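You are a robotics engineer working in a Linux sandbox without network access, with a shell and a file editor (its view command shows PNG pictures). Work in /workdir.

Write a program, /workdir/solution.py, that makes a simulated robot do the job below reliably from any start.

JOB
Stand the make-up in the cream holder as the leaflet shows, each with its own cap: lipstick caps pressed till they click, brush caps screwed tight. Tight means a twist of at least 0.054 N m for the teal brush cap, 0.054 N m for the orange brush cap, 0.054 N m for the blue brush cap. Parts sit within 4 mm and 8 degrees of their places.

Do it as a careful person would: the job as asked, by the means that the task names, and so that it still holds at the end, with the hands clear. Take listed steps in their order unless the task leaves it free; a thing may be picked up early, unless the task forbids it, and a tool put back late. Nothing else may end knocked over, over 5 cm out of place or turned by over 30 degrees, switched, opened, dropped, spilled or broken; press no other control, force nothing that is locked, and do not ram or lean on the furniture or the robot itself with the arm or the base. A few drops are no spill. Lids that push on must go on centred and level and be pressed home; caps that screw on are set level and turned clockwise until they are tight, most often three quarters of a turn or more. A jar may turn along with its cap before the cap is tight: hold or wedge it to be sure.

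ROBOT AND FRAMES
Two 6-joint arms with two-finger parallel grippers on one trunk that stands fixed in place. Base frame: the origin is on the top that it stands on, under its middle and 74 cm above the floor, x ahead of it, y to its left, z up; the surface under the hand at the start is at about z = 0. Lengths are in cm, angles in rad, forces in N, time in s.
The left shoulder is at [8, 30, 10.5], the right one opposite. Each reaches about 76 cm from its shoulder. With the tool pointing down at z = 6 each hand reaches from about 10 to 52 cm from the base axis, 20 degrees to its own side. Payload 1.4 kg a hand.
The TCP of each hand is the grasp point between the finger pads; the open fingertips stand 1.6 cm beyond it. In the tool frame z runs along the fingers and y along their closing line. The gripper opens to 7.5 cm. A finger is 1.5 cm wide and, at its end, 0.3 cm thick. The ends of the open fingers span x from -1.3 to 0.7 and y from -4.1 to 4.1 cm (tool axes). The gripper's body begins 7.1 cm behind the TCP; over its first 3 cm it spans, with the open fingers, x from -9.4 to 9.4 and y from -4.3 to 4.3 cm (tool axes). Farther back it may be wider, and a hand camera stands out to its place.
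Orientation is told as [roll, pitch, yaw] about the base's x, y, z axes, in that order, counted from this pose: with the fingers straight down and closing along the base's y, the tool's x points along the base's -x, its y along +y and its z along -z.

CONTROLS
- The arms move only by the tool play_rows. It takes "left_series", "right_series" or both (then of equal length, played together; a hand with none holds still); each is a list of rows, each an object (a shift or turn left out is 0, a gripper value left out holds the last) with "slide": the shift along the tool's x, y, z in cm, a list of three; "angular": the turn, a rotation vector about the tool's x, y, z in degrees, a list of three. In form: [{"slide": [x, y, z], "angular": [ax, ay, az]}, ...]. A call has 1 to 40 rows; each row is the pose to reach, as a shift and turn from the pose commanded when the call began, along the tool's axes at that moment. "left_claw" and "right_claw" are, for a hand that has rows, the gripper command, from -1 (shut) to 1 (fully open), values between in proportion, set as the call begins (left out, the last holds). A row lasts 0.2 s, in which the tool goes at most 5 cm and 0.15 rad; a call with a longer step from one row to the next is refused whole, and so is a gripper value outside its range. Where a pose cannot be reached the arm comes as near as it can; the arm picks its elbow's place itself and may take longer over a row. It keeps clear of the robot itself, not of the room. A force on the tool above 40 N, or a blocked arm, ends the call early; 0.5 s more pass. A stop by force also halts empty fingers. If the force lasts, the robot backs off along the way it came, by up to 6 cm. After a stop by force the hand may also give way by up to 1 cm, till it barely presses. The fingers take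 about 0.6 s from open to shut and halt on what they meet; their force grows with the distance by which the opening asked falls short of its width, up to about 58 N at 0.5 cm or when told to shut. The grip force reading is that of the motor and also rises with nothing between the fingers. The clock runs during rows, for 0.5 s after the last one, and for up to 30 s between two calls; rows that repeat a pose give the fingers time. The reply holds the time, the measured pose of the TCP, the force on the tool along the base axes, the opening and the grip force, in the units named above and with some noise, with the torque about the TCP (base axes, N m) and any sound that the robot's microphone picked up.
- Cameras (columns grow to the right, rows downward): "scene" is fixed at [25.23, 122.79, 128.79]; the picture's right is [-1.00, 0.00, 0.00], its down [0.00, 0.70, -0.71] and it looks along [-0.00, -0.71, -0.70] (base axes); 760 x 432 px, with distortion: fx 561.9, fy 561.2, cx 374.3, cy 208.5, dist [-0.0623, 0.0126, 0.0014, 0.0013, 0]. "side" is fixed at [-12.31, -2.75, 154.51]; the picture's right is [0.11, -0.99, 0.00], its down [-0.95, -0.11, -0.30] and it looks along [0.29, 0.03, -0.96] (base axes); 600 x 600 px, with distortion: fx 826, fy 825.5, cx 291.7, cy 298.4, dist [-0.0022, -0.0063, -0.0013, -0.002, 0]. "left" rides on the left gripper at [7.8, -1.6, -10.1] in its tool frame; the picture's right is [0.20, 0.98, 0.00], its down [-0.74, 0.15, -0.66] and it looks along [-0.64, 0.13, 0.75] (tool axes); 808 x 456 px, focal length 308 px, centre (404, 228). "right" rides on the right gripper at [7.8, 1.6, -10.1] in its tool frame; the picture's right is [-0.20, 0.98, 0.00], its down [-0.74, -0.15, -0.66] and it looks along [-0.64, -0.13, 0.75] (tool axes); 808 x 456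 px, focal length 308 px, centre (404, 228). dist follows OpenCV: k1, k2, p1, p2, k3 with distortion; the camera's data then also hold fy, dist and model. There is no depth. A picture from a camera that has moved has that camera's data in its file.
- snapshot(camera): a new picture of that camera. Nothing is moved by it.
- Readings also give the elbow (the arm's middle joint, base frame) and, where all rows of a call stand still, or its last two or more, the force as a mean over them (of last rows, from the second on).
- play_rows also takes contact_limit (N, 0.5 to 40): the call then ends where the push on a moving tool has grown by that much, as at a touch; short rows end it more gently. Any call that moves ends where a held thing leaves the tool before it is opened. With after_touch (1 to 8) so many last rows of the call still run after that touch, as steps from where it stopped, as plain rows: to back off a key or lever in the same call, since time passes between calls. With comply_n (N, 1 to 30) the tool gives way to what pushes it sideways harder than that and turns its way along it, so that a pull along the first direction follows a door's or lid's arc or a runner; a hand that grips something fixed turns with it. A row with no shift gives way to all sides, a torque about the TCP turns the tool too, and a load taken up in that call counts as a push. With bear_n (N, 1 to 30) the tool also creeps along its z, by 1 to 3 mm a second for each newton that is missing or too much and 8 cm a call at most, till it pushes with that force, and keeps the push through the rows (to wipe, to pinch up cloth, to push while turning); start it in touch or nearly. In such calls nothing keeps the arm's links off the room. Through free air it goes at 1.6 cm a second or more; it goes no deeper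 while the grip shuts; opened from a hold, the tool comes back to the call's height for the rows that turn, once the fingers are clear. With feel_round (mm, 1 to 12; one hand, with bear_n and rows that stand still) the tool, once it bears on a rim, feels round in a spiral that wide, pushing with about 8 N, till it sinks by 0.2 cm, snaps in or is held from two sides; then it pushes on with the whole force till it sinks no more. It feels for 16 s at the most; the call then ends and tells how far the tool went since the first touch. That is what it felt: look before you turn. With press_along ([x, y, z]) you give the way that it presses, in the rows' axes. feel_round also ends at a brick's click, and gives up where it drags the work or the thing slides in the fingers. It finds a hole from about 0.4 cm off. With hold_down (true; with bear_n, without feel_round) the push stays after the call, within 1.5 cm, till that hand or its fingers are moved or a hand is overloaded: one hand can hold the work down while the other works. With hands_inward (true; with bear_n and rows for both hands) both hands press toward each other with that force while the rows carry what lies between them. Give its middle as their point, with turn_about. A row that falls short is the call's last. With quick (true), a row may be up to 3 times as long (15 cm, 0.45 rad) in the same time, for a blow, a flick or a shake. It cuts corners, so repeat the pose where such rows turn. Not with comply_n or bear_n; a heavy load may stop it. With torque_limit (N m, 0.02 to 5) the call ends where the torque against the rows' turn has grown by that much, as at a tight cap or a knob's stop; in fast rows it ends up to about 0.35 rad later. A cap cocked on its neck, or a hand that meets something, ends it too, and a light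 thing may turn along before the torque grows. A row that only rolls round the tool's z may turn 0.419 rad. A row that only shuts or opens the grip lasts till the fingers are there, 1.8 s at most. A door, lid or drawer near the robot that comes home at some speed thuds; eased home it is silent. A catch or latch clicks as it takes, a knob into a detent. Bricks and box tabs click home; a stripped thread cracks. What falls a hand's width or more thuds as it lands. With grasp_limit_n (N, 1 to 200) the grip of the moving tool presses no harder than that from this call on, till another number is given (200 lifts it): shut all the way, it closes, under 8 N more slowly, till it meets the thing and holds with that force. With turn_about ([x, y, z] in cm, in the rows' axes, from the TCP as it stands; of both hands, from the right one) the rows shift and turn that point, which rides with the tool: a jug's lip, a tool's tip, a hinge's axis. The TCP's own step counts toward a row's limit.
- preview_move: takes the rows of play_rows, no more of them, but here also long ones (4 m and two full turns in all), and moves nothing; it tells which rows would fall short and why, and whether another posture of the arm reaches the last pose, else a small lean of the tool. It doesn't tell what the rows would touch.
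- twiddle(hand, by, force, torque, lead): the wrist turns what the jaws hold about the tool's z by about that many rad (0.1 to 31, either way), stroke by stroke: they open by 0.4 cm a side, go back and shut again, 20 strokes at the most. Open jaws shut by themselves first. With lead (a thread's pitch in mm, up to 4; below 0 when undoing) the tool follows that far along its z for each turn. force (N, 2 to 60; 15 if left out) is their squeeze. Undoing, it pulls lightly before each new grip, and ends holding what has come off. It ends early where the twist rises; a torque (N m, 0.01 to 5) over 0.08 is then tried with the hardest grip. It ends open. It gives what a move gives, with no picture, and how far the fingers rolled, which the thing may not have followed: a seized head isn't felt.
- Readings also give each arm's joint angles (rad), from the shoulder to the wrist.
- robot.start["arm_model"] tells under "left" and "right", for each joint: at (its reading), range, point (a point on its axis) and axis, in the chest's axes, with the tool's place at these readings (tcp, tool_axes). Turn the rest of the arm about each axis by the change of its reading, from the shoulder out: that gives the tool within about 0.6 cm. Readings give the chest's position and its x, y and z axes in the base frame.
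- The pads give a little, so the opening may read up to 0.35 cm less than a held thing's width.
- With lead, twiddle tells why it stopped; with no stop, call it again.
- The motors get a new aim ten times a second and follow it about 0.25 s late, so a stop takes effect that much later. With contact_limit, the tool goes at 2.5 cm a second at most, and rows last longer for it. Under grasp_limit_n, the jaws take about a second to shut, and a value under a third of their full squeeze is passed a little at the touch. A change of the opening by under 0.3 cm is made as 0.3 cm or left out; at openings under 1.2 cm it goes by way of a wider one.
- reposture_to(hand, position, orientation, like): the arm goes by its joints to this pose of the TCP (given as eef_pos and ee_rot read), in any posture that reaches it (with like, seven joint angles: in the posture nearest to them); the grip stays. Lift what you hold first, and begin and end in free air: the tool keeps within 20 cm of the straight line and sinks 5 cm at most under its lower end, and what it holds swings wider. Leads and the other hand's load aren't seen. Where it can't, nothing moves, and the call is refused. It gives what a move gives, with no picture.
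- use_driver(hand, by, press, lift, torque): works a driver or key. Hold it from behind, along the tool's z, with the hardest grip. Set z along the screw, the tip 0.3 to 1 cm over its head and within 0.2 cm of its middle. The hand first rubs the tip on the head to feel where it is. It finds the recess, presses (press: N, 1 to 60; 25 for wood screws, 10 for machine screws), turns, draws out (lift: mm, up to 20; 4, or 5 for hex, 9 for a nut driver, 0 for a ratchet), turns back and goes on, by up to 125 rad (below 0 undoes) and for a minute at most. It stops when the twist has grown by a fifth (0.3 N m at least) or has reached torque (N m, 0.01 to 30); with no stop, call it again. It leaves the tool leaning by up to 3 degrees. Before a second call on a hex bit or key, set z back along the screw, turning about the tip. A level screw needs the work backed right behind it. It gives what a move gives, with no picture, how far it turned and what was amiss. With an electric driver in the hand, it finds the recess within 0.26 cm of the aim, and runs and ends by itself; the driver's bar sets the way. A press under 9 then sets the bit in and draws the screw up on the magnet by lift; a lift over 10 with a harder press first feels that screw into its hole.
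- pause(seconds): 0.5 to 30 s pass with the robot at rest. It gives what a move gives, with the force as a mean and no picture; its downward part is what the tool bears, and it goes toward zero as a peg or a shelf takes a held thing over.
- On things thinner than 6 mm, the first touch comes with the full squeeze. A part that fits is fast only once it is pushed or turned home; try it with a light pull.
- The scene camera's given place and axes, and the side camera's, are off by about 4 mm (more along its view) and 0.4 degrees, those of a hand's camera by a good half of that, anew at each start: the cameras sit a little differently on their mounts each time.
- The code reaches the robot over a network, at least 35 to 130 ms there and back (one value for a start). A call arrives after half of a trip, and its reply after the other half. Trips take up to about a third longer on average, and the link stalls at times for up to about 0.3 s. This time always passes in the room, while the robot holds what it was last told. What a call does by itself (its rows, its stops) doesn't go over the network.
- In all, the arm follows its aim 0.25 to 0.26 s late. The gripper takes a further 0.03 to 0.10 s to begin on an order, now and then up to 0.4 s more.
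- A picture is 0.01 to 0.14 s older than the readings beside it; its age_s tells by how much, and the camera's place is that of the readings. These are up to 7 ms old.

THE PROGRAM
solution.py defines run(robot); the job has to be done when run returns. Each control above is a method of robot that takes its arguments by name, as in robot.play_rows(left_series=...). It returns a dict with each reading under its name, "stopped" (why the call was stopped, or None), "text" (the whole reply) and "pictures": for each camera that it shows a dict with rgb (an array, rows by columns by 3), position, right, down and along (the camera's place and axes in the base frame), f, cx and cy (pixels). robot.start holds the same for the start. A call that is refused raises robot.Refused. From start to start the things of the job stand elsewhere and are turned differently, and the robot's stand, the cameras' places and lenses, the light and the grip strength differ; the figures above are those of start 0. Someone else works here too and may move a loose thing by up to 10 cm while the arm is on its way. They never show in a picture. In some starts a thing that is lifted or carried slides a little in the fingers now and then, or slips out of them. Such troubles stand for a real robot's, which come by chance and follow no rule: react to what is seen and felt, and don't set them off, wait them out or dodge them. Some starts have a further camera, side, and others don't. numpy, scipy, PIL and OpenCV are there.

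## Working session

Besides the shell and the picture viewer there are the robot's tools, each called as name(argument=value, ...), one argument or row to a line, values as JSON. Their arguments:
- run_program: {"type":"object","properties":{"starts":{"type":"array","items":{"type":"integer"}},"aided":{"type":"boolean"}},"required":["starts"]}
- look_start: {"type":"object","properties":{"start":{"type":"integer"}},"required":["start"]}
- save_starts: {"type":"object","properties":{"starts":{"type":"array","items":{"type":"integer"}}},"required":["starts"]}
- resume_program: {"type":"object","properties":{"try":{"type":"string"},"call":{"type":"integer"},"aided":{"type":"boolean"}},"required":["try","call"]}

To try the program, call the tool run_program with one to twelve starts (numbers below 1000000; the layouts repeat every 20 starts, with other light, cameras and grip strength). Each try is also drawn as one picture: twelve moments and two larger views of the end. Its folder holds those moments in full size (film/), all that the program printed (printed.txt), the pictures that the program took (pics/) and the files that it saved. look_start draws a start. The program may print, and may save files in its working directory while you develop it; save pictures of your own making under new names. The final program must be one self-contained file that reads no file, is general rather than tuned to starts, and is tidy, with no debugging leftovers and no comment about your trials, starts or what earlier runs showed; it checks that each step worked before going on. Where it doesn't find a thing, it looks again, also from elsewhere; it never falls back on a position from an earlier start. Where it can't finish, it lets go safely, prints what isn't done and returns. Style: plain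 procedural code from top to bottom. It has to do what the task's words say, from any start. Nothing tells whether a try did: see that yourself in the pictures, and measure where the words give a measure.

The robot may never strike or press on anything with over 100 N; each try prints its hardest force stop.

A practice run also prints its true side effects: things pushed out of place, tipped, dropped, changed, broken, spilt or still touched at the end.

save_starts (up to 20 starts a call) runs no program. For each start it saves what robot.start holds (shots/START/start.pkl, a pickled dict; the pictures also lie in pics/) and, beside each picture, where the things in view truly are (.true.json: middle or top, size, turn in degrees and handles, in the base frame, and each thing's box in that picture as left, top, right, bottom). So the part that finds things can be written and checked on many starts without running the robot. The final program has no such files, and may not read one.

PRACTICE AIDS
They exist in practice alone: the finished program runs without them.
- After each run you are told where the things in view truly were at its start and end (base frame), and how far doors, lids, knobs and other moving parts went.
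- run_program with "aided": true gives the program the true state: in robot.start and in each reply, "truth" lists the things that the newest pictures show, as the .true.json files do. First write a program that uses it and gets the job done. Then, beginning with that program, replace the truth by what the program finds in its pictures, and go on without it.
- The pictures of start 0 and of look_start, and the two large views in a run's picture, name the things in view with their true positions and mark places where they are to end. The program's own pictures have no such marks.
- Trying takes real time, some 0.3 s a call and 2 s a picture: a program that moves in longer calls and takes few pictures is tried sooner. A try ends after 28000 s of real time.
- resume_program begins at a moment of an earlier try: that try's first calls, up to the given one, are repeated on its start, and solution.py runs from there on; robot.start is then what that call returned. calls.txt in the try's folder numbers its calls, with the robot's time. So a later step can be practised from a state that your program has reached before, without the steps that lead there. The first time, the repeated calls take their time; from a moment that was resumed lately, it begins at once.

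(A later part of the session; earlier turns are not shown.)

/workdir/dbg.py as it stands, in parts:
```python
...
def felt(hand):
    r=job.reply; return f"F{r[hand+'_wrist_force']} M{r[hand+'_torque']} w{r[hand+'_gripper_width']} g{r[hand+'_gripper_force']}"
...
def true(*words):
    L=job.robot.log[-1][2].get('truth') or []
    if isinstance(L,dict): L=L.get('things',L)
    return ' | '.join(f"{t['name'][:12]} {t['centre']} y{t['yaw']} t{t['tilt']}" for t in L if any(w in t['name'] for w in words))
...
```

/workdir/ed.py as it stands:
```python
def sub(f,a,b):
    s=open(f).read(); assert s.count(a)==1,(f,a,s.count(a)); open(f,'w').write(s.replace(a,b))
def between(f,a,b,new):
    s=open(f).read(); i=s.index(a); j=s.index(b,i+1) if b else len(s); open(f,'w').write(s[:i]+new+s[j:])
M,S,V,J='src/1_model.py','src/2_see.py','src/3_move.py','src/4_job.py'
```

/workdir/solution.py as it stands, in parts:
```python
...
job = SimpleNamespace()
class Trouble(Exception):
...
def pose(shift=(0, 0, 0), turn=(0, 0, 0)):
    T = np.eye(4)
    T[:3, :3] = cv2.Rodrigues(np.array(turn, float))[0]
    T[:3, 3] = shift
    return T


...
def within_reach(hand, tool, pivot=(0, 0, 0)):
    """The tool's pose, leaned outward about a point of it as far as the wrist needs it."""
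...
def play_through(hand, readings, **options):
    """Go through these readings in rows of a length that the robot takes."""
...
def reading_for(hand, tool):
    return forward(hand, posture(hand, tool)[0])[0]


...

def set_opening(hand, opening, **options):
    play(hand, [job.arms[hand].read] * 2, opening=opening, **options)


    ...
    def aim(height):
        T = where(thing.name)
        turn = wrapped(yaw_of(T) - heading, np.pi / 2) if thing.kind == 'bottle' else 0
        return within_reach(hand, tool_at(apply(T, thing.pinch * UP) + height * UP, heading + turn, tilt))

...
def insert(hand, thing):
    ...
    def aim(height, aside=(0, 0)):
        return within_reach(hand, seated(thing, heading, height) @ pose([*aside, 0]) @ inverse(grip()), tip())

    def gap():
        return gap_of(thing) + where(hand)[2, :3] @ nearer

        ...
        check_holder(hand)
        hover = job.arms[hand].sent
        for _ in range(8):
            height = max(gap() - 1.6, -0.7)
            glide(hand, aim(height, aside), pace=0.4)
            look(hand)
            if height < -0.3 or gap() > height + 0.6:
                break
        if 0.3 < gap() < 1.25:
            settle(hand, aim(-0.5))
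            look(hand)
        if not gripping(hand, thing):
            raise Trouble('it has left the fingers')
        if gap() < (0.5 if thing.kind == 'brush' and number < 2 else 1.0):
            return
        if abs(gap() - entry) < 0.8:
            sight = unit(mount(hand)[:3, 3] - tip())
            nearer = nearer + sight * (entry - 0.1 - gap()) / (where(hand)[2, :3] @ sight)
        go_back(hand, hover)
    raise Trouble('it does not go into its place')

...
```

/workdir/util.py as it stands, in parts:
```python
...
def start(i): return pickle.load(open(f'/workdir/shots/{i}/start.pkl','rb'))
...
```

View /workdir/v/a.png

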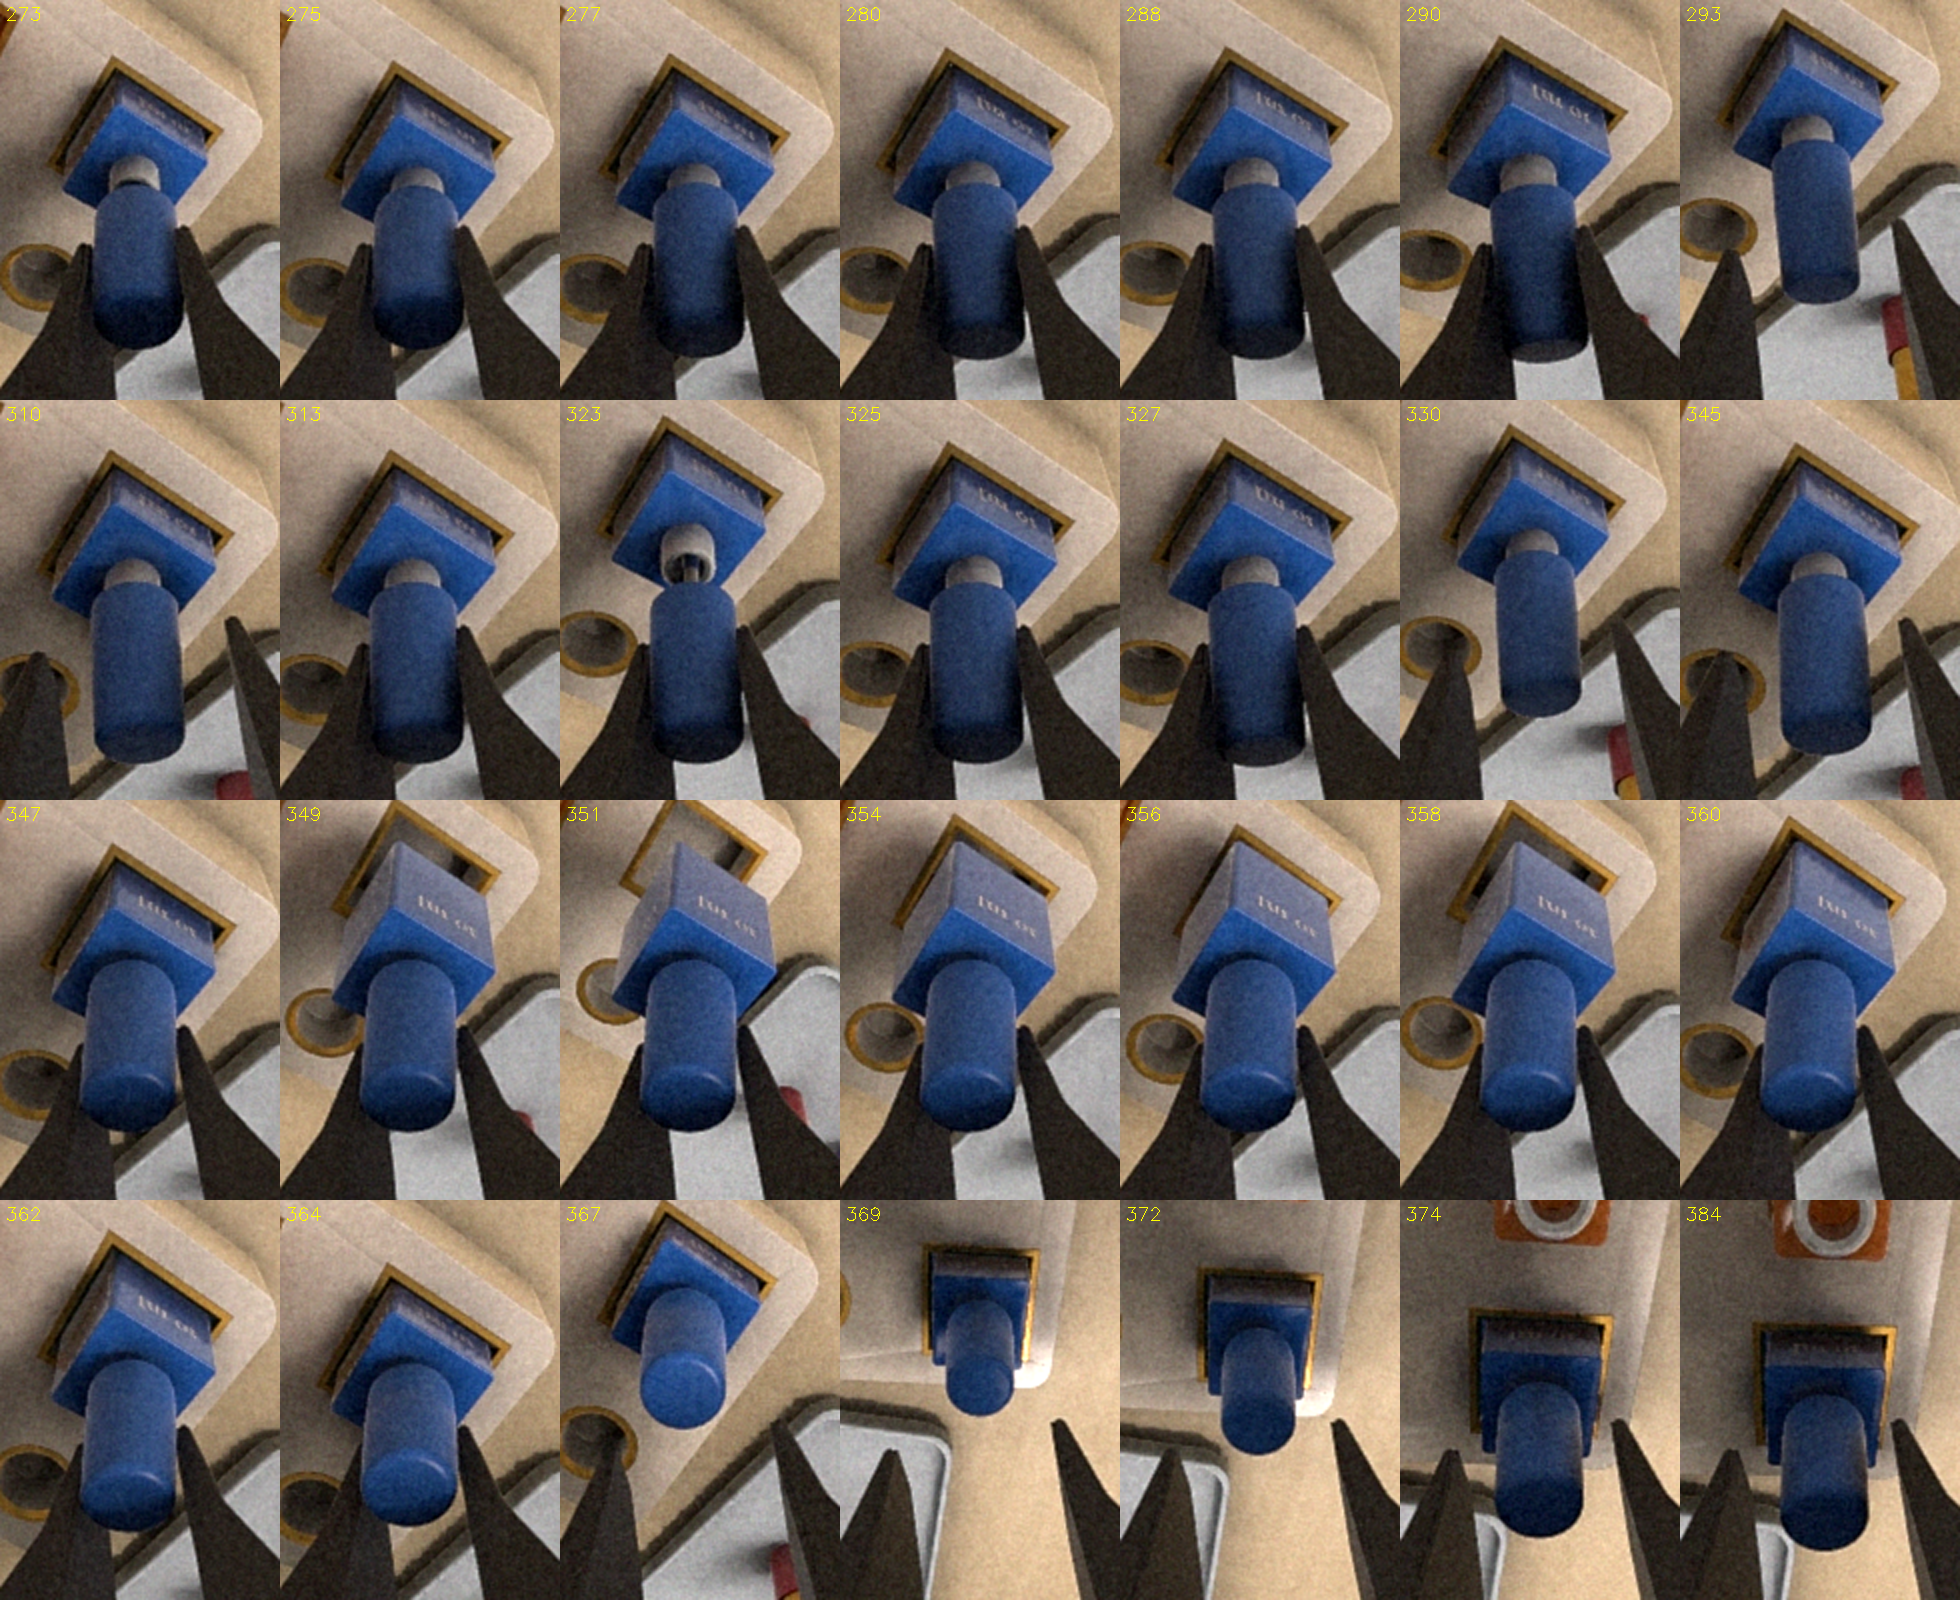

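```bash
cd /workdir && cat build.py dbg.py xh.py; grep -n "lowered\|seated\|TROUBLE" runs/026_start3004/notes.txt | cut -c1-170 | sed -n 14,40p
```

```text
import glob,sys
core=''.join(open(f).read() for f in sorted(glob.glob('/workdir/src/[0-9]_*.py')))
open('/workdir/core.py','w').write(core)
extra=''.join(open(f).read() for f in sys.argv[1:])
open('/workdir/solution.py','w').write(core+extra)


import pickle as _pickle, traceback as _tb, time as _time
np.set_printoptions(linewidth=220, suppress=True, precision=3)
_notes = []
def note(*a):
    _notes.append(f'[{len(getattr(job.robot,"log",[]))-1}] ' + ' '.join(str(x) for x in a))
class _Log:
    def __init__(s, robot):
        s.r = robot; s.start = robot.start; s.Refused = robot.Refused; s.log = [('start', {}, robot.start)]
    def __getattr__(s, n):
        def f(**k):
            o = getattr(s.r, n)(**k)
            c = dict(o)
            if c.get('pictures'): c['pictures'] = {h: dict(p, rgb=cv2.imencode('.png', p['rgb'])[1]) for h, p in c['pictures'].items()}
            s.log.append((n, k, c))
            if n != 'snapshot':
                extra = [l for l in o['text'].split('\n') if not l.startswith(('t:', 'left_', 'right_', 'chest', 'right joints', 'left joints', 'truth'))]
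                if extra or o.get('stopped'): note('REPLY', n, o.get('stopped'), extra)
            return o
        return f
def lean_of(T): return np.arccos(np.clip(T[2, 2], -1, 1))
def felt(hand):
    r=job.reply; return f"F{r[hand+'_wrist_force']} M{r[hand+'_torque']} w{r[hand+'_gripper_width']} g{r[hand+'_gripper_force']}"
def offs(t):
    owner, seat = seat_of(t); T=inverse(where(owner)) @ where(t.name)
    return f'{(T[:3,3]-seat[:3,3]).round(2)} lean {lean_of(T)/DEG:.1f}'
def true(*words):
    L=job.robot.log[-1][2].get('truth') or []
    if isinstance(L,dict): L=L.get('things',L)
    return ' | '.join(f"{t['name'][:12]} {t['centre']} y{t['yaw']} t{t['tilt']}" for t in L if any(w in t['name'] for w in words))
_look = look
def look(hand, wanted=()):
    T = where(hand); v = _look(hand, wanted); d = difference(T, where(hand))
    note('   look', hand[0], d[:3].round(2), (d[3:] / DEG).round(1), ' '.join(f'{t.name[:2]}{t.kind[:3]}:{t.match:.2f}' for t in known() if t.match is not None))
    if getattr(job, 'hook', None): job.hook(v)
    return v
_run = run
def run(robot):
    R = _Log(robot)
    try:
        _run(R)
    except Exception:
        print(_tb.format_exc()[-900:]); note(_tb.format_exc())
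    finally:
        if type(robot).__name__ != 'Replay':
            _pickle.dump(R.log, open('log.pkl', 'wb')); open('notes.txt', 'w').write('\n'.join(_notes) + '\n')

_travel = travel
_rng = np.random.default_rng(5)
_shifted = set()
def travel(hand, tool, **o):
    import sys
    caller = sys._getframe(1).f_code.co_name
    t = sys._getframe(1).f_locals.get('thing') or sys._getframe(1).f_locals.get('cap')
    _travel(hand, tool, **o)
def _shift(tag):
    h = job.things['holder']
    a = _rng.uniform(0.6*np.pi, 1.4*np.pi); d = _rng.uniform(3, 10); y = _rng.uniform(-0.4, 0.4)
    T = moved(where('holder'), np.r_[d*np.cos(a), d*np.sin(a), 0, 0, 0, y])
    h.anchor = T @ inverse(pose(job.state[h.slot][:3], job.state[h.slot][3:]))
    h.last = T[:2, 3]
    print('SHIFT', tag, round(d, 1), round(y, 2)); note('SHIFT', tag, d, a, y)
_insert, _screw = insert, screw
def insert(hand, thing):
    if thing.name in ('teal bottle', 'orange bottle', 'blue brush cap', 'pink lipstick', 'purple lipstick cap') and thing.name not in _shifted:
        _shifted.add(thing.name); _shift(thing.name)
    _insert(hand, thing)
def screw(cap):
    if cap.name == 'teal brush cap' and 's' not in _shifted:
        _shifted.add('s'); _shift('screw')
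    _screw(cap)
119:[143] lowered -0.7 [ 0.06 -0.1   0.16] lean 0.7 F[1.9, 2.0, 3.5] M[0.03, 0.02, 0.0] w1.79 g21.0
121:[146] seated 0.9090909090909091 [ 0.02  0.01 -0.03] lean 0.3
219:[261] lowered 1.97 [ 0.02 -0.11  1.69] lean 0.9 F[0.5, 0.5, -0.3] M[-0.02, 0.02, 0.02] w1.76 g19.0
221:[263] lowered 0.09 [-0.08  0.13  0.64] lean 0.6 F[0.7, 1.2, 1.6] M[-0.01, 0.05, -0.02] w1.76 g19.2
223:[265] lowered -0.7 [-0.06  0.1   0.66] lean 1.5 F[4.0, 2.3, 8.6] M[-0.07, 0.15, 0.04] w1.76 g19.1
225:[267] lowered -0.5 [-0.08  0.24  0.62] lean 0.2 F[0.5, 0.2, 11.2] M[0.01, 0.09, -0.02] w1.76 g18.6 wiggled
227:[270] seated 0.4642857142857143 [-0.03  0.04  1.07] lean 1.7
230:[272] TROUBLE fit_in it is not in its seat
254:[300] lowered 2.05 [-0.06  0.12  2.08] lean 0.8 F[0.8, -0.8, 0.7] M[-0.01, 0.02, 0.0] w1.76 g19.0
256:[302] lowered 0.48 [ 0.   -0.09  0.59] lean 0.7 F[2.2, 0.2, 1.8] M[0.02, 0.02, -0.03] w1.76 g19.1
258:[304] lowered -0.7 [ 0.1  -0.26  0.35] lean 3.6 F[0.6, -0.2, 5.5] M[0.06, 0.04, 0.02] w1.76 g19.2
260:[306] lowered -0.5 [ 0.09 -0.25  0.37] lean 2.7 F[-2.2, -1.5, 8.5] M[0.1, 0.03, -0.04] w1.76 g19.5 wiggled
262:[309] seated 0.9411764705882353 [ 0.02 -0.01 -0.38] lean 0.9
354:[417] lowered 4.14 [-0.06 -0.06  3.94] lean 0.6 F[2.3, 2.0, 0.7] M[-0.07, 0.05, -0.02] w1.81 g19.4
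356:[419] lowered 2.34 [-0.16  0.11  2.41] lean 0.4 F[0.6, 0.8, -0.7] M[-0.02, 0.02, 0.02] w1.81 g18.8
358:[421] lowered 0.81 [ 0.03 -0.08  0.7 ] lean 0.5 F[0.5, 0.8, -0.1] M[-0.05, 0.01, 0.0] w1.81 g18.9
360:[423] lowered -0.7 [ 0.08 -0.4  -0.02] lean 3.8 F[1.2, 1.0, 4.0] M[-0.04, 0.01, -0.01] w1.81 g18.3
362:[426] seated 0.9047619047619048 [-0.02 -0.02 -0.46] lean 0.4
454:[535] lowered 0.92 [0.07 0.01 1.19] lean 0.3 F[-0.3, 0.5, 0.1] M[-0.02, 0.01, 0.01] w1.5 g17.2
456:[537] lowered -0.41 [0.07 0.07 0.05] lean 0.6 F[0.6, -0.7, 4.6] M[0.08, 0.06, 0.0] w1.5 g17.5
458:[540] seated 0.9642857142857143 [-0.01  0.02  0.17] lean 0.4
476:[560] lowered 1.23 [0.05 0.02 1.23] lean 0.1 F[1.3, -1.6, 0.5] M[0.02, -0.01, 0.02] w1.5 g17.0
478:[562] lowered -0.37 [ 0.04  0.02 -0.01] lean 0.3 F[2.7, -2.4, 3.8] M[0.05, 0.06, -0.03] w1.5 g17.3
480:[565] seated 0.8148148148148148 [0.   0.02 0.19] lean 0.6
494:[581] lowered 1.39 [ 0.09 -0.01  1.21] lean 0.5 F[1.2, -1.0, 0.7] M[0.03, -0.03, -0.01] w1.52 g19.7
496:[583] lowered -0.39 [ 0.04 -0.01  0.05] lean 0.8 F[1.4, -0.7, 3.3] M[0.02, 0.02, -0.01] w1.52 g19.2
498:[586] seated 0.8433734939759037 [ 0.   -0.01  0.13] lean 1.7
```

```bash
cd /workdir && cp -r src src_028 && python - <<'E'
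from ed import *
sub(V,'''def set_opening(hand, opening, **options):''','''def stir(hand, tool):
    """Go round a pose in a spiral, out and in again, so that a cap that rests on a neck slips over it."""
    steps = [0.5 * np.sin(angle / 6) * np.array([np.cos(angle), np.sin(angle), 0])
             for angle in np.linspace(0, 6 * np.pi, 36)]
    play_through(hand, [reading_for(hand, within_reach(hand, pose(step) @ tool)) for step in steps])


def set_opening(hand, opening, **options):''')
sub(J,'''        if 0.3 < gap() < 1.25:
            settle''','''        if 0.3 < gap() < 1.25:
            if thing.kind == 'brush':
                stir(hand, aim(0))
                note('stirred', felt(hand))
            settle''')
E
cat > xp.py <<'E'

import sys as _sys
_seated = seated
_bias = {}
def seated(thing, heading, height=0.0):
    T = _seated(thing, heading, height)
    f = _sys._getframe(1)
    if thing.kind == 'brush' and f.f_code.co_name == 'aim' and 'aside' in f.f_locals and height < 1.5:
        if thing.name not in _bias:
            a = np.random.default_rng(int(abs(job.robot.start['left_eef_pos'][0] * 100 + job.robot.start['right_eef_pos'][2] * 10000)) + len(_bias)).uniform(0, 6.28)
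            _bias[thing.name] = 0.35 * np.array([np.cos(a), np.sin(a), 0]); note('BIAS', _bias[thing.name])
        T = pose(_bias[thing.name]) @ T
    return T
def screw(cap): pass
_note = note
def note(*a):
    if a[0] in ('lowered', 'seated'):
        t = _sys._getframe(1).f_locals['thing']
        if t.kind == 'brush': a = ('B',) + a + (true(t.name),)
    _note(*a)
_fit_in = fit_in
def fit_in(thing):
    if thing.kind in ('bottle', 'brush'): _fit_in(thing)
E
python build.py dbg.py xp.py && python -c "import ast;ast.parse(open('solution.py').read())"
```

```text
(no output)
```

run_program(
  starts=[7108,3004,5000,5202],
  aided=true,
)

```text
start 7108: the program ran to its end; ended at 323 s after 221 calls; force stops 0; side effects: none; picture: runs/029_start7108/film.png
truly, at the start (base frame, cm): cream make-up holder middle [26.2, -12.2, 1.5], turned 99.0 degrees; red lipstick middle [28.5, 3.9, 3.6], turned -87.0 degrees; pink lipstick middle [27.8, 14.6, 3.6], turned -87.0 degrees; purple lipstick middle [28.1, 9.3, 3.6], turned -87.0 degrees; teal nail varnish middle [37.1, 9.8, 2.6], turned -97.0 degrees; orange lip gloss middle [37.4, 4.4, 3.7], turned -85.0 degrees; blue nail varnish middle [36.8, 15.2, 2.6], turned -73.0 degrees; red lipstick cap middle [24.8, -34.2, 2.5], turned 87.0 degrees; pink lipstick cap middle [24.5, -39.6, 2.5], turned 87.0 degrees; purple lipstick cap middle [25.1, -28.8, 2.5], turned 87.0 degrees; teal brush cap middle [33.5, -40.0, 5.7], turned 87.0 degrees; orange brush cap middle [34.1, -29.3, 4.6], turned 87.0 degrees; blue brush cap middle [33.8, -34.7, 5.7], turned 87.0 degrees; grey cap tray middle [29.3, -34.4, 2.5], turned -93.0 degrees; purple pyjama t-shirt middle [29.3, 36.1, 3.0], its own corners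 (two of the hem, then the upper outer ends) [[38.6, 29.9, 0.6], [23.0, 27.4, 0.6], [27.1, 30.3, 1.9], [36.9, 39.2, 0.5]], the middle of its top edge [21.7, 37.9, 0.5], 22% lying open; white laundry basket middle [29.3, 34.2, 3.0], turned 0.0 degrees
truly, at the end (base frame, cm): cream make-up holder middle [26.2, -12.2, 1.5], turned 99.0 degrees; red lipstick middle [28.5, 3.9, 3.6], turned -87.0 degrees; pink lipstick middle [27.8, 14.6, 3.6], turned -87.0 degrees; purple lipstick middle [28.1, 9.3, 3.6], turned -87.0 degrees; teal nail varnish middle [24.5, -18.0, 3.4], turned -171.0 degrees; orange lip gloss middle [23.6, -12.6, 4.5], turned -171.0 degrees; blue nail varnish middle [22.7, -7.3, 3.4], turned -172.0 degrees; red lipstick cap middle [24.8, -34.2, 2.5], turned 87.0 degrees; pink lipstick cap middle [24.5, -39.6, 2.5], turned 87.0 degrees; purple lipstick cap middle [25.1, -28.8, 2.5], turned 87.0 degrees; teal brush cap middle [24.5, -18.0, 5.7], turned 141.0 degrees; orange brush cap middle [23.6, -12.6, 6.8], turned 131.0 degrees; blue brush cap middle [22.9, -7.0, 6.1], turned 152.0 degrees; purple pyjama t-shirt middle [29.3, 36.1, 3.0], its own corners (two of the hem, then the upper outer ends) [[38.6, 29.9, 0.6], [23.0, 27.4, 0.6], [27.1, 30.3, 1.9], [36.9, 39.2, 0.5]], the middle of its top edge [21.7, 37.9, 0.5], 22% lying open; white laundry basket middle [29.3, 34.2, 3.0], turned 0.0 degrees; grey cap tray middle [29.3, -34.4, 2.5], turned -93.0 degrees
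Trouble with the blue brush cap: it is not in its seat.
All done.

start 3004: the program ran to its end; ended at 283 s after 194 calls; force stops 0; side effects: none; picture: runs/029_start3004/film.png
truly, at the start (base frame, cm): cream make-up holder middle [32.1, -2.5, 1.5], turned -73.0 degrees; red lipstick middle [29.1, 13.5, 3.6], turned -89.0 degrees; pink lipstick middle [28.8, 24.3, 3.6], turned -89.0 degrees; purple lipstick middle [28.9, 18.9, 3.6], turned -89.0 degrees; teal nail varnish middle [37.9, 19.1, 2.6], turned -99.0 degrees; orange lip gloss middle [38.1, 13.7, 3.7], turned -87.0 degrees; blue nail varnish middle [37.8, 24.5, 2.6], turned -75.0 degrees; red lipstick cap middle [27.9, -24.1, 2.5], turned 91.0 degrees; pink lipstick cap middle [28.0, -29.5, 2.5], turned 91.0 degrees; purple lipstick cap middle [27.9, -18.7, 2.5], turned 91.0 degrees; teal brush cap middle [37.0, -29.4, 5.7], turned 91.0 degrees; orange brush cap middle [36.9, -18.6, 4.6], turned 91.0 degrees; blue brush cap middle [36.9, -24.0, 5.7], turned 91.0 degrees; grey cap tray middle [32.4, -24.0, 2.5], turned -89.0 degrees; blue make-up tray middle [33.4, 19.0, 0.7], turned -89.0 degrees; white laundry basket middle [29.3, 44.2, 3.0], turned 0.0 degrees
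truly, at the end (base frame, cm): cream make-up holder middle [32.1, -2.5, 1.5], turned -73.0 degrees; red lipstick middle [29.1, 13.5, 3.6], turned -89.0 degrees; pink lipstick middle [28.8, 24.3, 3.6], turned -89.0 degrees; purple lipstick middle [28.9, 18.9, 3.6], turned -89.0 degrees; teal nail varnish middle [33.1, 3.4, 3.4], turned -163.0 degrees; orange lip gloss middle [34.6, -1.8, 4.5], turned -163.0 degrees; blue nail varnish middle [36.1, -7.0, 3.4], turned -164.0 degrees; red lipstick cap middle [27.9, -24.1, 2.5], turned 91.0 degrees; pink lipstick cap middle [28.0, -29.5, 2.5], turned 91.0 degrees; purple lipstick cap middle [27.9, -18.7, 2.5], turned 91.0 degrees; teal brush cap middle [33.1, 3.4, 5.7], turned 140.0 degrees; orange brush cap middle [34.6, -1.8, 6.8], turned 114.0 degrees; blue brush cap middle [36.1, -7.0, 5.7], turned 117.0 degrees; purple pyjama t-shirt middle [29.3, 46.1, 3.0], its own corners (two of the hem, then the upper outer ends) [[38.6, 39.9, 0.6], [23.0, 37.4, 0.6], [27.1, 40.3, 1.9], [36.9, 49.2, 0.5]], the middle of its top edge [21.7, 47.9, 0.5], 22% lying open; folded pink t-shirt middle [27.8, -48.1, 3.1], turned -89.0 degrees; white laundry basket middle [29.3, 44.2, 3.0], turned 0.0 degrees
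All done.

start 5000: the program ran to its end; ended at 357 s after 237 calls; force stops 0; side effects: none; picture: runs/029_start5000/film.png
truly, at the start (base frame, cm): cream make-up holder middle [38.4, 1.2, 1.5], turned -27.0 degrees; red lipstick middle [26.3, 18.9, 3.6], turned -95.0 degrees; pink lipstick middle [27.3, 29.7, 3.6], turned -95.0 degrees; purple lipstick middle [26.8, 24.3, 3.6], turned -95.0 degrees; teal nail varnish middle [35.8, 23.5, 2.6], turned -105.0 degrees; orange lip gloss middle [35.3, 18.1, 3.7], turned -93.0 degrees; blue nail varnish middle [36.3, 28.8, 2.6], turned -81.0 degrees; red lipstick cap middle [32.3, -20.3, 2.5], turned 90.0 degrees; pink lipstick cap middle [32.3, -25.7, 2.5], turned 90.0 degrees; purple lipstick cap middle [32.3, -14.9, 2.5], turned 90.0 degrees; teal brush cap middle [41.3, -25.7, 5.7], turned 90.0 degrees; orange brush cap middle [41.3, -14.9, 4.6], turned 90.0 degrees; blue brush cap middle [41.3, -20.3, 5.7], turned 90.0 degrees; grey cap tray middle [36.8, -20.3, 2.5], turned -90.0 degrees; blue make-up tray middle [31.3, 23.9, 0.7], turned -95.0 degrees; folded pink t-shirt middle [32.8, -43.1, 3.1], turned -89.0 degrees
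truly, at the end (base frame, cm): cream make-up holder middle [38.4, 1.2, 1.5], turned -27.0 degrees; red lipstick middle [26.3, 18.9, 3.6], turned -95.0 degrees; pink lipstick middle [27.3, 29.7, 3.6], turned -95.0 degrees; purple lipstick middle [26.8, 24.3, 3.6], turned -95.0 degrees; teal nail varnish middle [34.8, 6.0, 3.4], turned -117.0 degrees; orange lip gloss middle [39.6, 3.5, 4.5], turned -117.0 degrees; blue nail varnish middle [44.4, 1.0, 3.4], turned -117.0 degrees; red lipstick cap middle [32.3, -20.3, 2.5], turned 90.0 degrees; pink lipstick cap middle [32.3, -25.7, 2.5], turned 90.0 degrees; purple lipstick cap middle [32.3, -14.9, 2.5], turned 90.0 degrees; teal brush cap middle [34.8, 6.0, 5.7], turned 132.0 degrees; orange brush cap middle [39.6, 3.5, 6.8], turned 113.0 degrees; blue brush cap middle [44.4, 1.0, 5.7], turned 114.0 degrees; folded pink t-shirt middle [32.8, -43.1, 3.1], turned -89.0 degrees; folded green t-shirt middle [33.6, -42.6, 1.0], turned -91.0 degrees; purple pyjama t-shirt middle [34.3, 51.1, 3.0], its own corners (two of the hem, then the upper outer ends) [[43.6, 44.9, 0.6], [28.0, 42.4, 0.6], [32.1, 45.3, 1.9], [41.9, 54.2, 0.5]], the middle of its top edge [26.7, 52.9, 0.5], 22% lying open
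Trouble with the blue brush cap: the holder was not where it had been.
All done.

start 5202: the program ran to its end; ended at 414 s after 272 calls; force stops 0; side effects: none; picture: runs/029_start5202/film.png
truly, at the start (base frame, cm): cream make-up holder middle [41.2, -7.1, 1.5], turned 71.0 degrees; red lipstick middle [32.3, 9.3, 3.6], turned -90.0 degrees; pink lipstick middle [32.3, 20.1, 3.6], turned -90.0 degrees; purple lipstick middle [32.3, 14.7, 3.6], turned -90.0 degrees; teal nail varnish middle [41.3, 14.7, 2.6], turned -100.0 degrees; orange lip gloss middle [41.3, 9.3, 3.7], turned -88.0 degrees; blue nail varnish middle [41.3, 20.1, 2.6], turned -76.0 degrees; red lipstick cap middle [28.6, -28.7, 2.5], turned 90.0 degrees; pink lipstick cap middle [28.6, -34.1, 2.5], turned 90.0 degrees; purple lipstick cap middle [28.5, -23.3, 2.5], turned 90.0 degrees; teal brush cap middle [37.6, -34.0, 5.7], turned 90.0 degrees; orange brush cap middle [37.5, -23.2, 4.6], turned 90.0 degrees; blue brush cap middle [37.6, -28.6, 5.7], turned 90.0 degrees; grey cap tray middle [33.1, -28.6, 2.5], turned -90.0 degrees; white laundry basket middle [34.3, 39.2, 3.0], turned 0.0 degrees; purple pyjama t-shirt middle [34.3, 41.1, 3.0], its own corners (two of the hem, then the upper outer ends) [[43.6, 34.9, 0.6], [28.0, 32.4, 0.6], [32.1, 35.3, 1.9], [41.9, 44.2, 0.5]], the middle of its top edge [26.7, 42.9, 0.5], 22% lying open
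truly, at the end (base frame, cm): cream make-up holder middle [41.2, -7.1, 1.5], turned 71.0 degrees; red lipstick middle [32.3, 9.3, 3.6], turned -90.0 degrees; pink lipstick middle [32.3, 20.1, 3.6], turned -90.0 degrees; purple lipstick middle [32.3, 14.7, 3.6], turned -90.0 degrees; teal nail varnish middle [37.0, -11.4, 3.4], turned -109.0 degrees; orange lip gloss middle [38.8, -6.3, 4.5], turned -109.0 degrees; blue nail varnish middle [40.6, -1.1, 3.4], turned -109.0 degrees; red lipstick cap middle [28.6, -28.7, 2.5], turned 90.0 degrees; pink lipstick cap middle [28.6, -34.1, 2.5], turned 90.0 degrees; purple lipstick cap middle [28.5, -23.3, 2.5], turned 90.0 degrees; teal brush cap middle [37.0, -11.4, 5.7], turned 128.0 degrees; orange brush cap middle [38.8, -6.3, 6.8], turned 115.0 degrees; blue brush cap middle [40.9, -0.8, 6.1], turned 119.0 degrees; purple pyjama t-shirt middle [34.3, 41.1, 3.0], its own corners (two of the hem, then the upper outer ends) [[43.6, 34.9, 0.6], [28.0, 32.4, 0.6], [32.1, 35.3, 1.9], [41.9, 44.2, 0.5]], the middle of its top edge [26.7, 42.9, 0.5], 22% lying open; white laundry basket middle [34.3, 39.2, 3.0], turned 0.0 degrees; folded pink t-shirt middle [32.8, -53.1, 3.1], turned -89.0 degrees
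Trouble with the blue brush cap: it is not in its seat.
All done.
```

```bash
cd /workdir && for d in runs/029_*; do echo $d; grep -E "\] B |stirred|BIAS|TROUBLE" $d/notes.txt | grep -vE "lowered [1-9]" | sed -E 's/ M\[[^]]*\] w[0-9.]+ g[0-9.]+//' | cut -c1-170; done
```

```text
runs/029_start3004
[127] BIAS [ 0.218 -0.274  0.   ]
[129] B lowered 0.0 [ 0.07 -0.02  0.11] lean 0.2 F[1.0, 2.4, 1.0] teal brush c [33.1, 3.3, 5.9] y140.0 t1
[131] B lowered -0.7 [ 0.07 -0.07  0.02] lean 1.1 F[1.1, 2.7, 4.4] teal brush c [33.1, 3.3, 5.8] y140.0 t2
[134] B seated 0.9393939393939394 [-0.    0.    0.01] lean 0.3 teal brush c [33.1, 3.4, 5.7] y140.0 t0
[158] BIAS [-0.304  0.173  0.   ]
[160] B lowered 0.44 [-0.03 -0.1   0.52] lean 0.6 F[1.8, 0.8, 0.1] blue brush c [36.1, -7.0, 6.2] y117.0 t1
[162] B lowered -0.7 [ 0.   -0.09  0.04] lean 0.5 F[0.7, 0.6, 5.9] blue brush c [36.1, -7.0, 5.7] y117.0 t0
[165] B seated 0.9642857142857143 [-0.01  0.   -0.05] lean 0.7 blue brush c [36.1, -7.0, 5.7] y117.0 t0
[183] BIAS [ 0.332 -0.111  0.   ]
[185] B lowered 0.66 [0.03 0.17 0.78] lean 1.2 F[-1.3, 0.1, -0.3] orange brush [34.9, -1.8, 7.6] y114.0 t0
[187] B lowered -0.7 [0.   0.11 0.49] lean 1.3 F[-0.6, 0.6, 3.6] orange brush [34.9, -1.8, 7.3] y114.0 t0
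[188] stirred F[-2.1, -0.7, 3.4]
[190] B lowered -0.5 [-0.03 -0.02  0.04] lean 2.5 F[-2.1, -0.7, 5.7] wiggled orange brush [34.8, -1.7, 6.9] y114.0 t2
[193] B seated 0.975609756097561 [-0.07 -0.04 -0.34] lean 1.4 orange brush [34.6, -1.8, 6.8] y114.0 t0
runs/029_start5000
[133] BIAS [0.036 0.348 0.   ]
[135] B lowered 0.47 [0.04 0.17 0.51] lean 0.3 F[0.0, 0.4, 0.4] teal brush c [34.9, 6.1, 6.3] y133.0 t0
[137] B lowered -0.7 [ 0.01  0.05 -0.01] lean 0.6 F[-2.0, -3.2, 3.0] teal brush c [34.8, 6.0, 5.7] y132.0 t0
[140] B seated 0.9444444444444444 [ 0.    0.   -0.01] lean 0.3 teal brush c [34.8, 6.0, 5.7] y132.0 t0
[158] TROUBLE fit_in the holder was not where it had been
[178] BIAS [-0.307 -0.168  0.   ]
[180] B lowered 0.78 [-0.07 -0.05  1.03] lean 0.8 F[3.0, 1.2, 0.9] blue brush c [44.1, 0.9, 6.7] y114.0 t2
[182] B lowered -0.57 [-0.21 -0.14  0.53] lean 1.3 F[1.8, 1.4, 3.5] blue brush c [44.0, 0.9, 6.2] y114.0 t2
[183] stirred F[-0.8, -1.2, 2.2]
[185] B lowered -0.5 [-0.24 -0.05  0.53] lean 0.9 F[1.0, 0.3, 7.1] wiggled blue brush c [44.1, 1.1, 6.2] y114.0 t3
[197] B lowered 0.23 [-0.28 -0.15  0.56] lean 0.4 F[3.1, 0.7, -0.2] blue brush c [44.0, 1.0, 6.2] y115.0 t1
[199] B lowered -0.7 [-0.27 -0.12  0.55] lean 0.8 F[0.7, 0.2, 3.5] blue brush c [44.0, 1.0, 6.2] y114.0 t2
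[200] stirred F[-0.8, -1.3, 3.3]
[202] B lowered -0.5 [0.02 0.01 0.04] lean 0.4 F[0.7, 0.2, 6.3] wiggled blue brush c [44.4, 1.0, 5.7] y114.0 t0
[205] B seated 0.8461538461538461 [ 0.02 -0.01  0.06] lean 0.5 blue brush c [44.4, 1.0, 5.7] y114.0 t0
[229] BIAS [0.342 0.076 0.   ]
[231] B lowered 0.9 [0.04 0.02 0.98] lean 1.8 F[0.9, 1.6, 0.8] orange brush [39.7, 3.7, 7.8] y114.0 t1
[233] B lowered -0.62 [-0.    0.02  0.02] lean 2.8 F[0.1, 0.7, 2.9] orange brush [39.7, 3.7, 6.9] y114.0 t3
[236] B seated 0.9555555555555556 [ 0.03 -0.02 -0.3 ] lean 0.8 orange brush [39.6, 3.5, 6.8] y113.0 t0
runs/029_start5202
[137] BIAS [-0.132 -0.324  0.   ]
[139] B lowered 0.27 [-0.08  0.14  0.24] lean 0.2 F[2.0, 1.0, 0.1] teal brush c [36.9, -11.3, 5.9] y128.0 t0
[141] B lowered -0.7 [-0.03  0.08  0.05] lean 0.9 F[1.4, 1.7, 5.5] teal brush c [36.9, -11.4, 5.7] y128.0 t1
[144] B seated 0.967741935483871 [ 0.02  0.01 -0.01] lean 1.1 teal brush c [37.0, -11.4, 5.7] y128.0 t0
[164] BIAS [0.31  0.163 0.   ]
[166] B lowered 0.25 [ 0.17 -0.09  0.62] lean 0.7 F[-0.6, -1.2, -1.2] blue brush c [40.7, -1.0, 6.2] y127.0 t2
[168] B lowered -0.7 [ 0.15 -0.07  0.61] lean 0.8 F[0.9, 0.8, 6.2] blue brush c [40.7, -1.0, 6.2] y127.0 t1
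[169] stirred F[-0.5, -0.8, 6.1]
[171] B lowered -0.5 [ 0.17 -0.08  0.59] lean 1.3 F[-2.2, -1.6, 6.7] wiggled blue brush c [40.8, -0.9, 6.2] y127.0 t3
[181] B lowered 0.38 [ 0.1  -0.14  0.62] lean 0.4 F[0.9, 1.4, 2.7] blue brush c [40.9, -1.0, 6.2] y126.0 t3
[183] B lowered -0.7 [ 0.1  -0.14  0.62] lean 1.1 F[1.2, 0.6, 6.7] blue brush c [40.9, -1.0, 6.2] y126.0 t3
[184] stirred F[-3.1, -2.6, 5.2]
[186] B lowered -0.5 [ 0.13 -0.13  0.6 ] lean 0.8 F[-1.7, -0.9, 9.7] wiggled blue brush c [40.9, -1.0, 6.2] y126.0 t3
[194] B lowered 0.02 [ 0.15 -0.12  0.7 ] lean 0.2 F[-0.7, -0.5, -0.4] blue brush c [40.9, -0.9, 6.3] y126.0 t4
[195] stirred F[-0.5, 0.2, 4.9]
[197] B lowered -0.5 [ 0.14 -0.11  0.62] lean 0.9 F[-2.8, -1.6, 5.2] wiggled blue brush c [40.9, -0.9, 6.2] y126.0 t4
[200] B seated 0.47058823529411764 [ 0.02 -0.04  0.93] lean 1.6 blue brush c [40.9, -0.9, 6.1] y125.0 t14
[202] TROUBLE fit_in it is not in its seat
[234] B lowered 0.19 [ 0.11 -0.28  0.58] lean 0.4 F[-2.1, -1.7, -0.9] blue brush c [40.9, -1.1, 6.2] y123.0 t7
[236] B lowered -0.7 [ 0.16 -0.25  0.54] lean 0.2 F[2.6, 2.1, 5.9] blue brush c [40.9, -1.0, 6.2] y123.0 t7
[237] stirred F[-2.3, -2.2, 6.0]
[239] B lowered -0.5 [ 0.26 -0.17  0.48] lean 0.3 F[-2.3, -1.2, 9.0] wiggled blue brush c [40.9, -0.9, 6.1] y123.0 t8
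[242] B seated 0.5952380952380952 [0.04 0.03 0.28] lean 1.5 blue brush c [40.9, -0.8, 6.1] y119.0 t14
[264] BIAS [-0.12  -0.329  0.   ]
[268] B lowered -0.56 [-0.13  0.07  0.04] lean 0.3 F[2.6, 1.8, 3.8] orange brush [38.8, -6.3, 6.8] y115.0 t1
[271] B seated 0.825 [-0.01 -0.01 -0.02] lean 0.4 orange brush [38.8, -6.3, 6.8] y115.0 t0
runs/029_start7108
[123] BIAS [0.162 0.31  0.   ]
[125] B lowered 0.44 [ 0.09 -0.1   0.52] lean 0.5 F[-0.7, -0.9, 0.4] teal brush c [24.7, -17.8, 6.2] y141.0 t0
[127] B lowered -0.7 [0.03 0.01 0.01] lean 0.3 F[-0.7, 0.2, 8.6] teal brush c [24.6, -17.9, 5.7] y141.0 t0
[130] B seated 0.8846153846153846 [ 0.01 -0.   -0.16] lean 0.1 teal brush c [24.4, -18.0, 5.7] y141.0 t0
[150] BIAS [0.307 0.168 0.   ]
[152] B lowered 0.68 [ 0.05 -0.18  0.66] lean 0.2 F[-0.1, -0.5, 0.7] blue brush c [23.0, -7.2, 6.4] y151.0 t0
[154] B lowered -0.7 [ 0.18 -0.29  0.04] lean 4.1 F[-0.6, 0.6, 6.2] blue brush c [23.1, -7.1, 6.1] y151.0 t12
[157] B seated 0.45161290322580644 [ 0.03 -0.03  0.97] lean 1.7 blue brush c [23.0, -7.1, 6.1] y152.0 t13
[159] TROUBLE fit_in it is not in its seat
[185] B lowered 0.58 [ 0.09 -0.15  0.63] lean 0.3 F[-0.7, -0.4, 2.6] blue brush c [23.0, -7.1, 6.2] y153.0 t4
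[187] B lowered -0.7 [ 0.17 -0.2   0.59] lean 0.7 F[-0.5, 0.0, 9.7] blue brush c [23.0, -7.1, 6.2] y152.0 t6
[188] stirred F[-1.4, -1.5, 12.2]
[190] B lowered -0.5 [0.   0.03 0.26] lean 1.9 F[-3.3, -2.5, 16.3] wiggled blue brush c [23.1, -6.9, 6.1] y151.0 t14
[193] B seated 0.6052631578947368 [0.03 0.01 0.12] lean 1.8 blue brush c [22.9, -7.0, 6.1] y152.0 t14
[213] BIAS [0.001 0.35  0.   ]
[217] B lowered -0.35 [ 0.09 -0.04 -0.02] lean 1.3 F[0.4, 0.1, 3.9] orange brush [23.6, -12.4, 6.9] y131.0 t2
[220] B seated 0.8974358974358975 [-0.05 -0.01 -0.3 ] lean 1.5 orange brush [23.6, -12.6, 6.8] y131.0 t0
```

```bash
cd /workdir && cp src_028/* src/ && python - <<'E'
s=open('xp.py').read()
s=s.replace("def screw(cap): pass\n","")
i=s.index("            a = np.random"); j=s.index("\n",i)
s=s[:i]+"            a = heading"+s[j:]
s=s.replace("('lowered', 'seated')","('lowered', 'seated', 'screwed', 'idle')").replace("t = _sys._getframe(1).f_locals['thing']","L = _sys._getframe(1).f_locals; t = L.get('thing') or L['cap']")
open('xp2.py','w').write(s)
E
python build.py dbg.py xp2.py
```

```text
(no output)
```

run_program(
  starts=[7108,5202],
  aided=true,
)

```text
start 7108: the program ran to its end; ended at 767 s after 436 calls; force stops 0; side effects: none; picture: runs/030_start7108/film.png
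truly, at the start (base frame, cm): cream make-up holder middle [26.2, -12.2, 1.5], turned 99.0 degrees; red lipstick middle [28.5, 3.9, 3.6], turned -87.0 degrees; pink lipstick middle [27.8, 14.6, 3.6], turned -87.0 degrees; purple lipstick middle [28.1, 9.3, 3.6], turned -87.0 degrees; teal nail varnish middle [37.1, 9.8, 2.6], turned -97.0 degrees; orange lip gloss middle [37.4, 4.4, 3.7], turned -85.0 degrees; blue nail varnish middle [36.8, 15.2, 2.6], turned -73.0 degrees; red lipstick cap middle [24.8, -34.2, 2.5], turned 87.0 degrees; pink lipstick cap middle [24.5, -39.6, 2.5], turned 87.0 degrees; purple lipstick cap middle [25.1, -28.8, 2.5], turned 87.0 degrees; teal brush cap middle [33.5, -40.0, 5.7], turned 87.0 degrees; orange brush cap middle [34.1, -29.3, 4.6], turned 87.0 degrees; blue brush cap middle [33.8, -34.7, 5.7], turned 87.0 degrees; grey cap tray middle [29.3, -34.4, 2.5], turned -93.0 degrees; purple pyjama t-shirt middle [29.3, 36.1, 3.0], its own corners (two of the hem, then the upper outer ends) [[38.6, 29.9, 0.6], [23.0, 27.4, 0.6], [27.1, 30.3, 1.9], [36.9, 39.2, 0.5]], the middle of its top edge [21.7, 37.9, 0.5], 22% lying open; white laundry basket middle [29.3, 34.2, 3.0], turned 0.0 degrees
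truly, at the end (base frame, cm): cream make-up holder middle [26.2, -12.2, 1.5], turned 99.0 degrees; red lipstick middle [28.5, 3.9, 3.6], turned -87.0 degrees; pink lipstick middle [27.8, 14.6, 3.6], turned -87.0 degrees; purple lipstick middle [28.1, 9.3, 3.6], turned -87.0 degrees; teal nail varnish middle [24.5, -18.0, 3.4], turned -171.0 degrees; orange lip gloss middle [23.6, -12.6, 4.5], turned -174.0 degrees; blue nail varnish middle [22.7, -7.3, 3.4], turned -173.0 degrees; red lipstick cap middle [24.8, -34.2, 2.5], turned 87.0 degrees; pink lipstick cap middle [24.5, -39.6, 2.5], turned 87.0 degrees; purple lipstick cap middle [25.1, -28.8, 2.5], turned 87.0 degrees; teal brush cap middle [24.5, -18.0, 5.3], turned -39.0 degrees; orange brush cap middle [23.6, -12.6, 6.4], turned -51.0 degrees; blue brush cap middle [22.7, -7.3, 5.3], turned -32.0 degrees; purple pyjama t-shirt middle [29.3, 36.1, 3.0], its own corners (two of the hem, then the upper outer ends) [[38.6, 29.9, 0.6], [23.0, 27.4, 0.6], [27.1, 30.3, 1.9], [36.9, 39.2, 0.5]], the middle of its top edge [21.7, 37.9, 0.5], 22% lying open; white laundry basket middle [29.3, 34.2, 3.0], turned 0.0 degrees; grey cap tray middle [29.3, -34.4, 2.5], turned -93.0 degrees
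All done.

start 5202: the program ran to its end; ended at 974 s after 581 calls; force stops 0; side effects: none; picture: runs/030_start5202/film.png
truly, at the start (base frame, cm): cream make-up holder middle [41.2, -7.1, 1.5], turned 71.0 degrees; red lipstick middle [32.3, 9.3, 3.6], turned -90.0 degrees; pink lipstick middle [32.3, 20.1, 3.6], turned -90.0 degrees; purple lipstick middle [32.3, 14.7, 3.6], turned -90.0 degrees; teal nail varnish middle [41.3, 14.7, 2.6], turned -100.0 degrees; orange lip gloss middle [41.3, 9.3, 3.7], turned -88.0 degrees; blue nail varnish middle [41.3, 20.1, 2.6], turned -76.0 degrees; red lipstick cap middle [28.6, -28.7, 2.5], turned 90.0 degrees; pink lipstick cap middle [28.6, -34.1, 2.5], turned 90.0 degrees; purple lipstick cap middle [28.5, -23.3, 2.5], turned 90.0 degrees; teal brush cap middle [37.6, -34.0, 5.7], turned 90.0 degrees; orange brush cap middle [37.5, -23.2, 4.6], turned 90.0 degrees; blue brush cap middle [37.6, -28.6, 5.7], turned 90.0 degrees; grey cap tray middle [33.1, -28.6, 2.5], turned -90.0 degrees; white laundry basket middle [34.3, 39.2, 3.0], turned 0.0 degrees; purple pyjama t-shirt middle [34.3, 41.1, 3.0], its own corners (two of the hem, then the upper outer ends) [[43.6, 34.9, 0.6], [28.0, 32.4, 0.6], [32.1, 35.3, 1.9], [41.9, 44.2, 0.5]], the middle of its top edge [26.7, 42.9, 0.5], 22% lying open
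truly, at the end (base frame, cm): cream make-up holder middle [41.2, -7.1, 1.5], turned 71.0 degrees; red lipstick middle [32.3, 9.3, 3.6], turned -90.0 degrees; pink lipstick middle [32.3, 20.1, 3.6], turned -90.0 degrees; purple lipstick middle [32.3, 14.7, 3.6], turned -90.0 degrees; teal nail varnish middle [37.0, -11.4, 3.4], turned -110.0 degrees; orange lip gloss middle [38.8, -6.2, 4.5], turned -112.0 degrees; blue nail varnish middle [40.5, -1.1, 3.4], turned -110.0 degrees; red lipstick cap middle [28.6, -28.7, 2.5], turned 90.0 degrees; pink lipstick cap middle [28.6, -34.1, 2.5], turned 90.0 degrees; purple lipstick cap middle [28.5, -23.3, 2.5], turned 90.0 degrees; teal brush cap middle [37.0, -11.4, 5.3], turned -49.0 degrees; orange brush cap middle [38.8, -6.2, 6.4], turned -69.0 degrees; blue brush cap middle [40.5, -1.1, 5.3], turned 7.0 degrees; purple pyjama t-shirt middle [34.3, 41.1, 3.0], its own corners (two of the hem, then the upper outer ends) [[43.6, 34.9, 0.6], [28.0, 32.4, 0.6], [32.1, 35.3, 1.9], [41.9, 44.2, 0.5]], the middle of its top edge [26.7, 42.9, 0.5], 22% lying open; white laundry basket middle [34.3, 39.2, 3.0], turned 0.0 degrees; folded pink t-shirt middle [32.8, -53.1, 3.1], turned -89.0 degrees
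Trouble with the teal brush cap: it is not in its seat.
Trouble with the blue brush cap: it is not in its seat.
Trouble with the blue brush cap: it is not in its seat.
All done.
```

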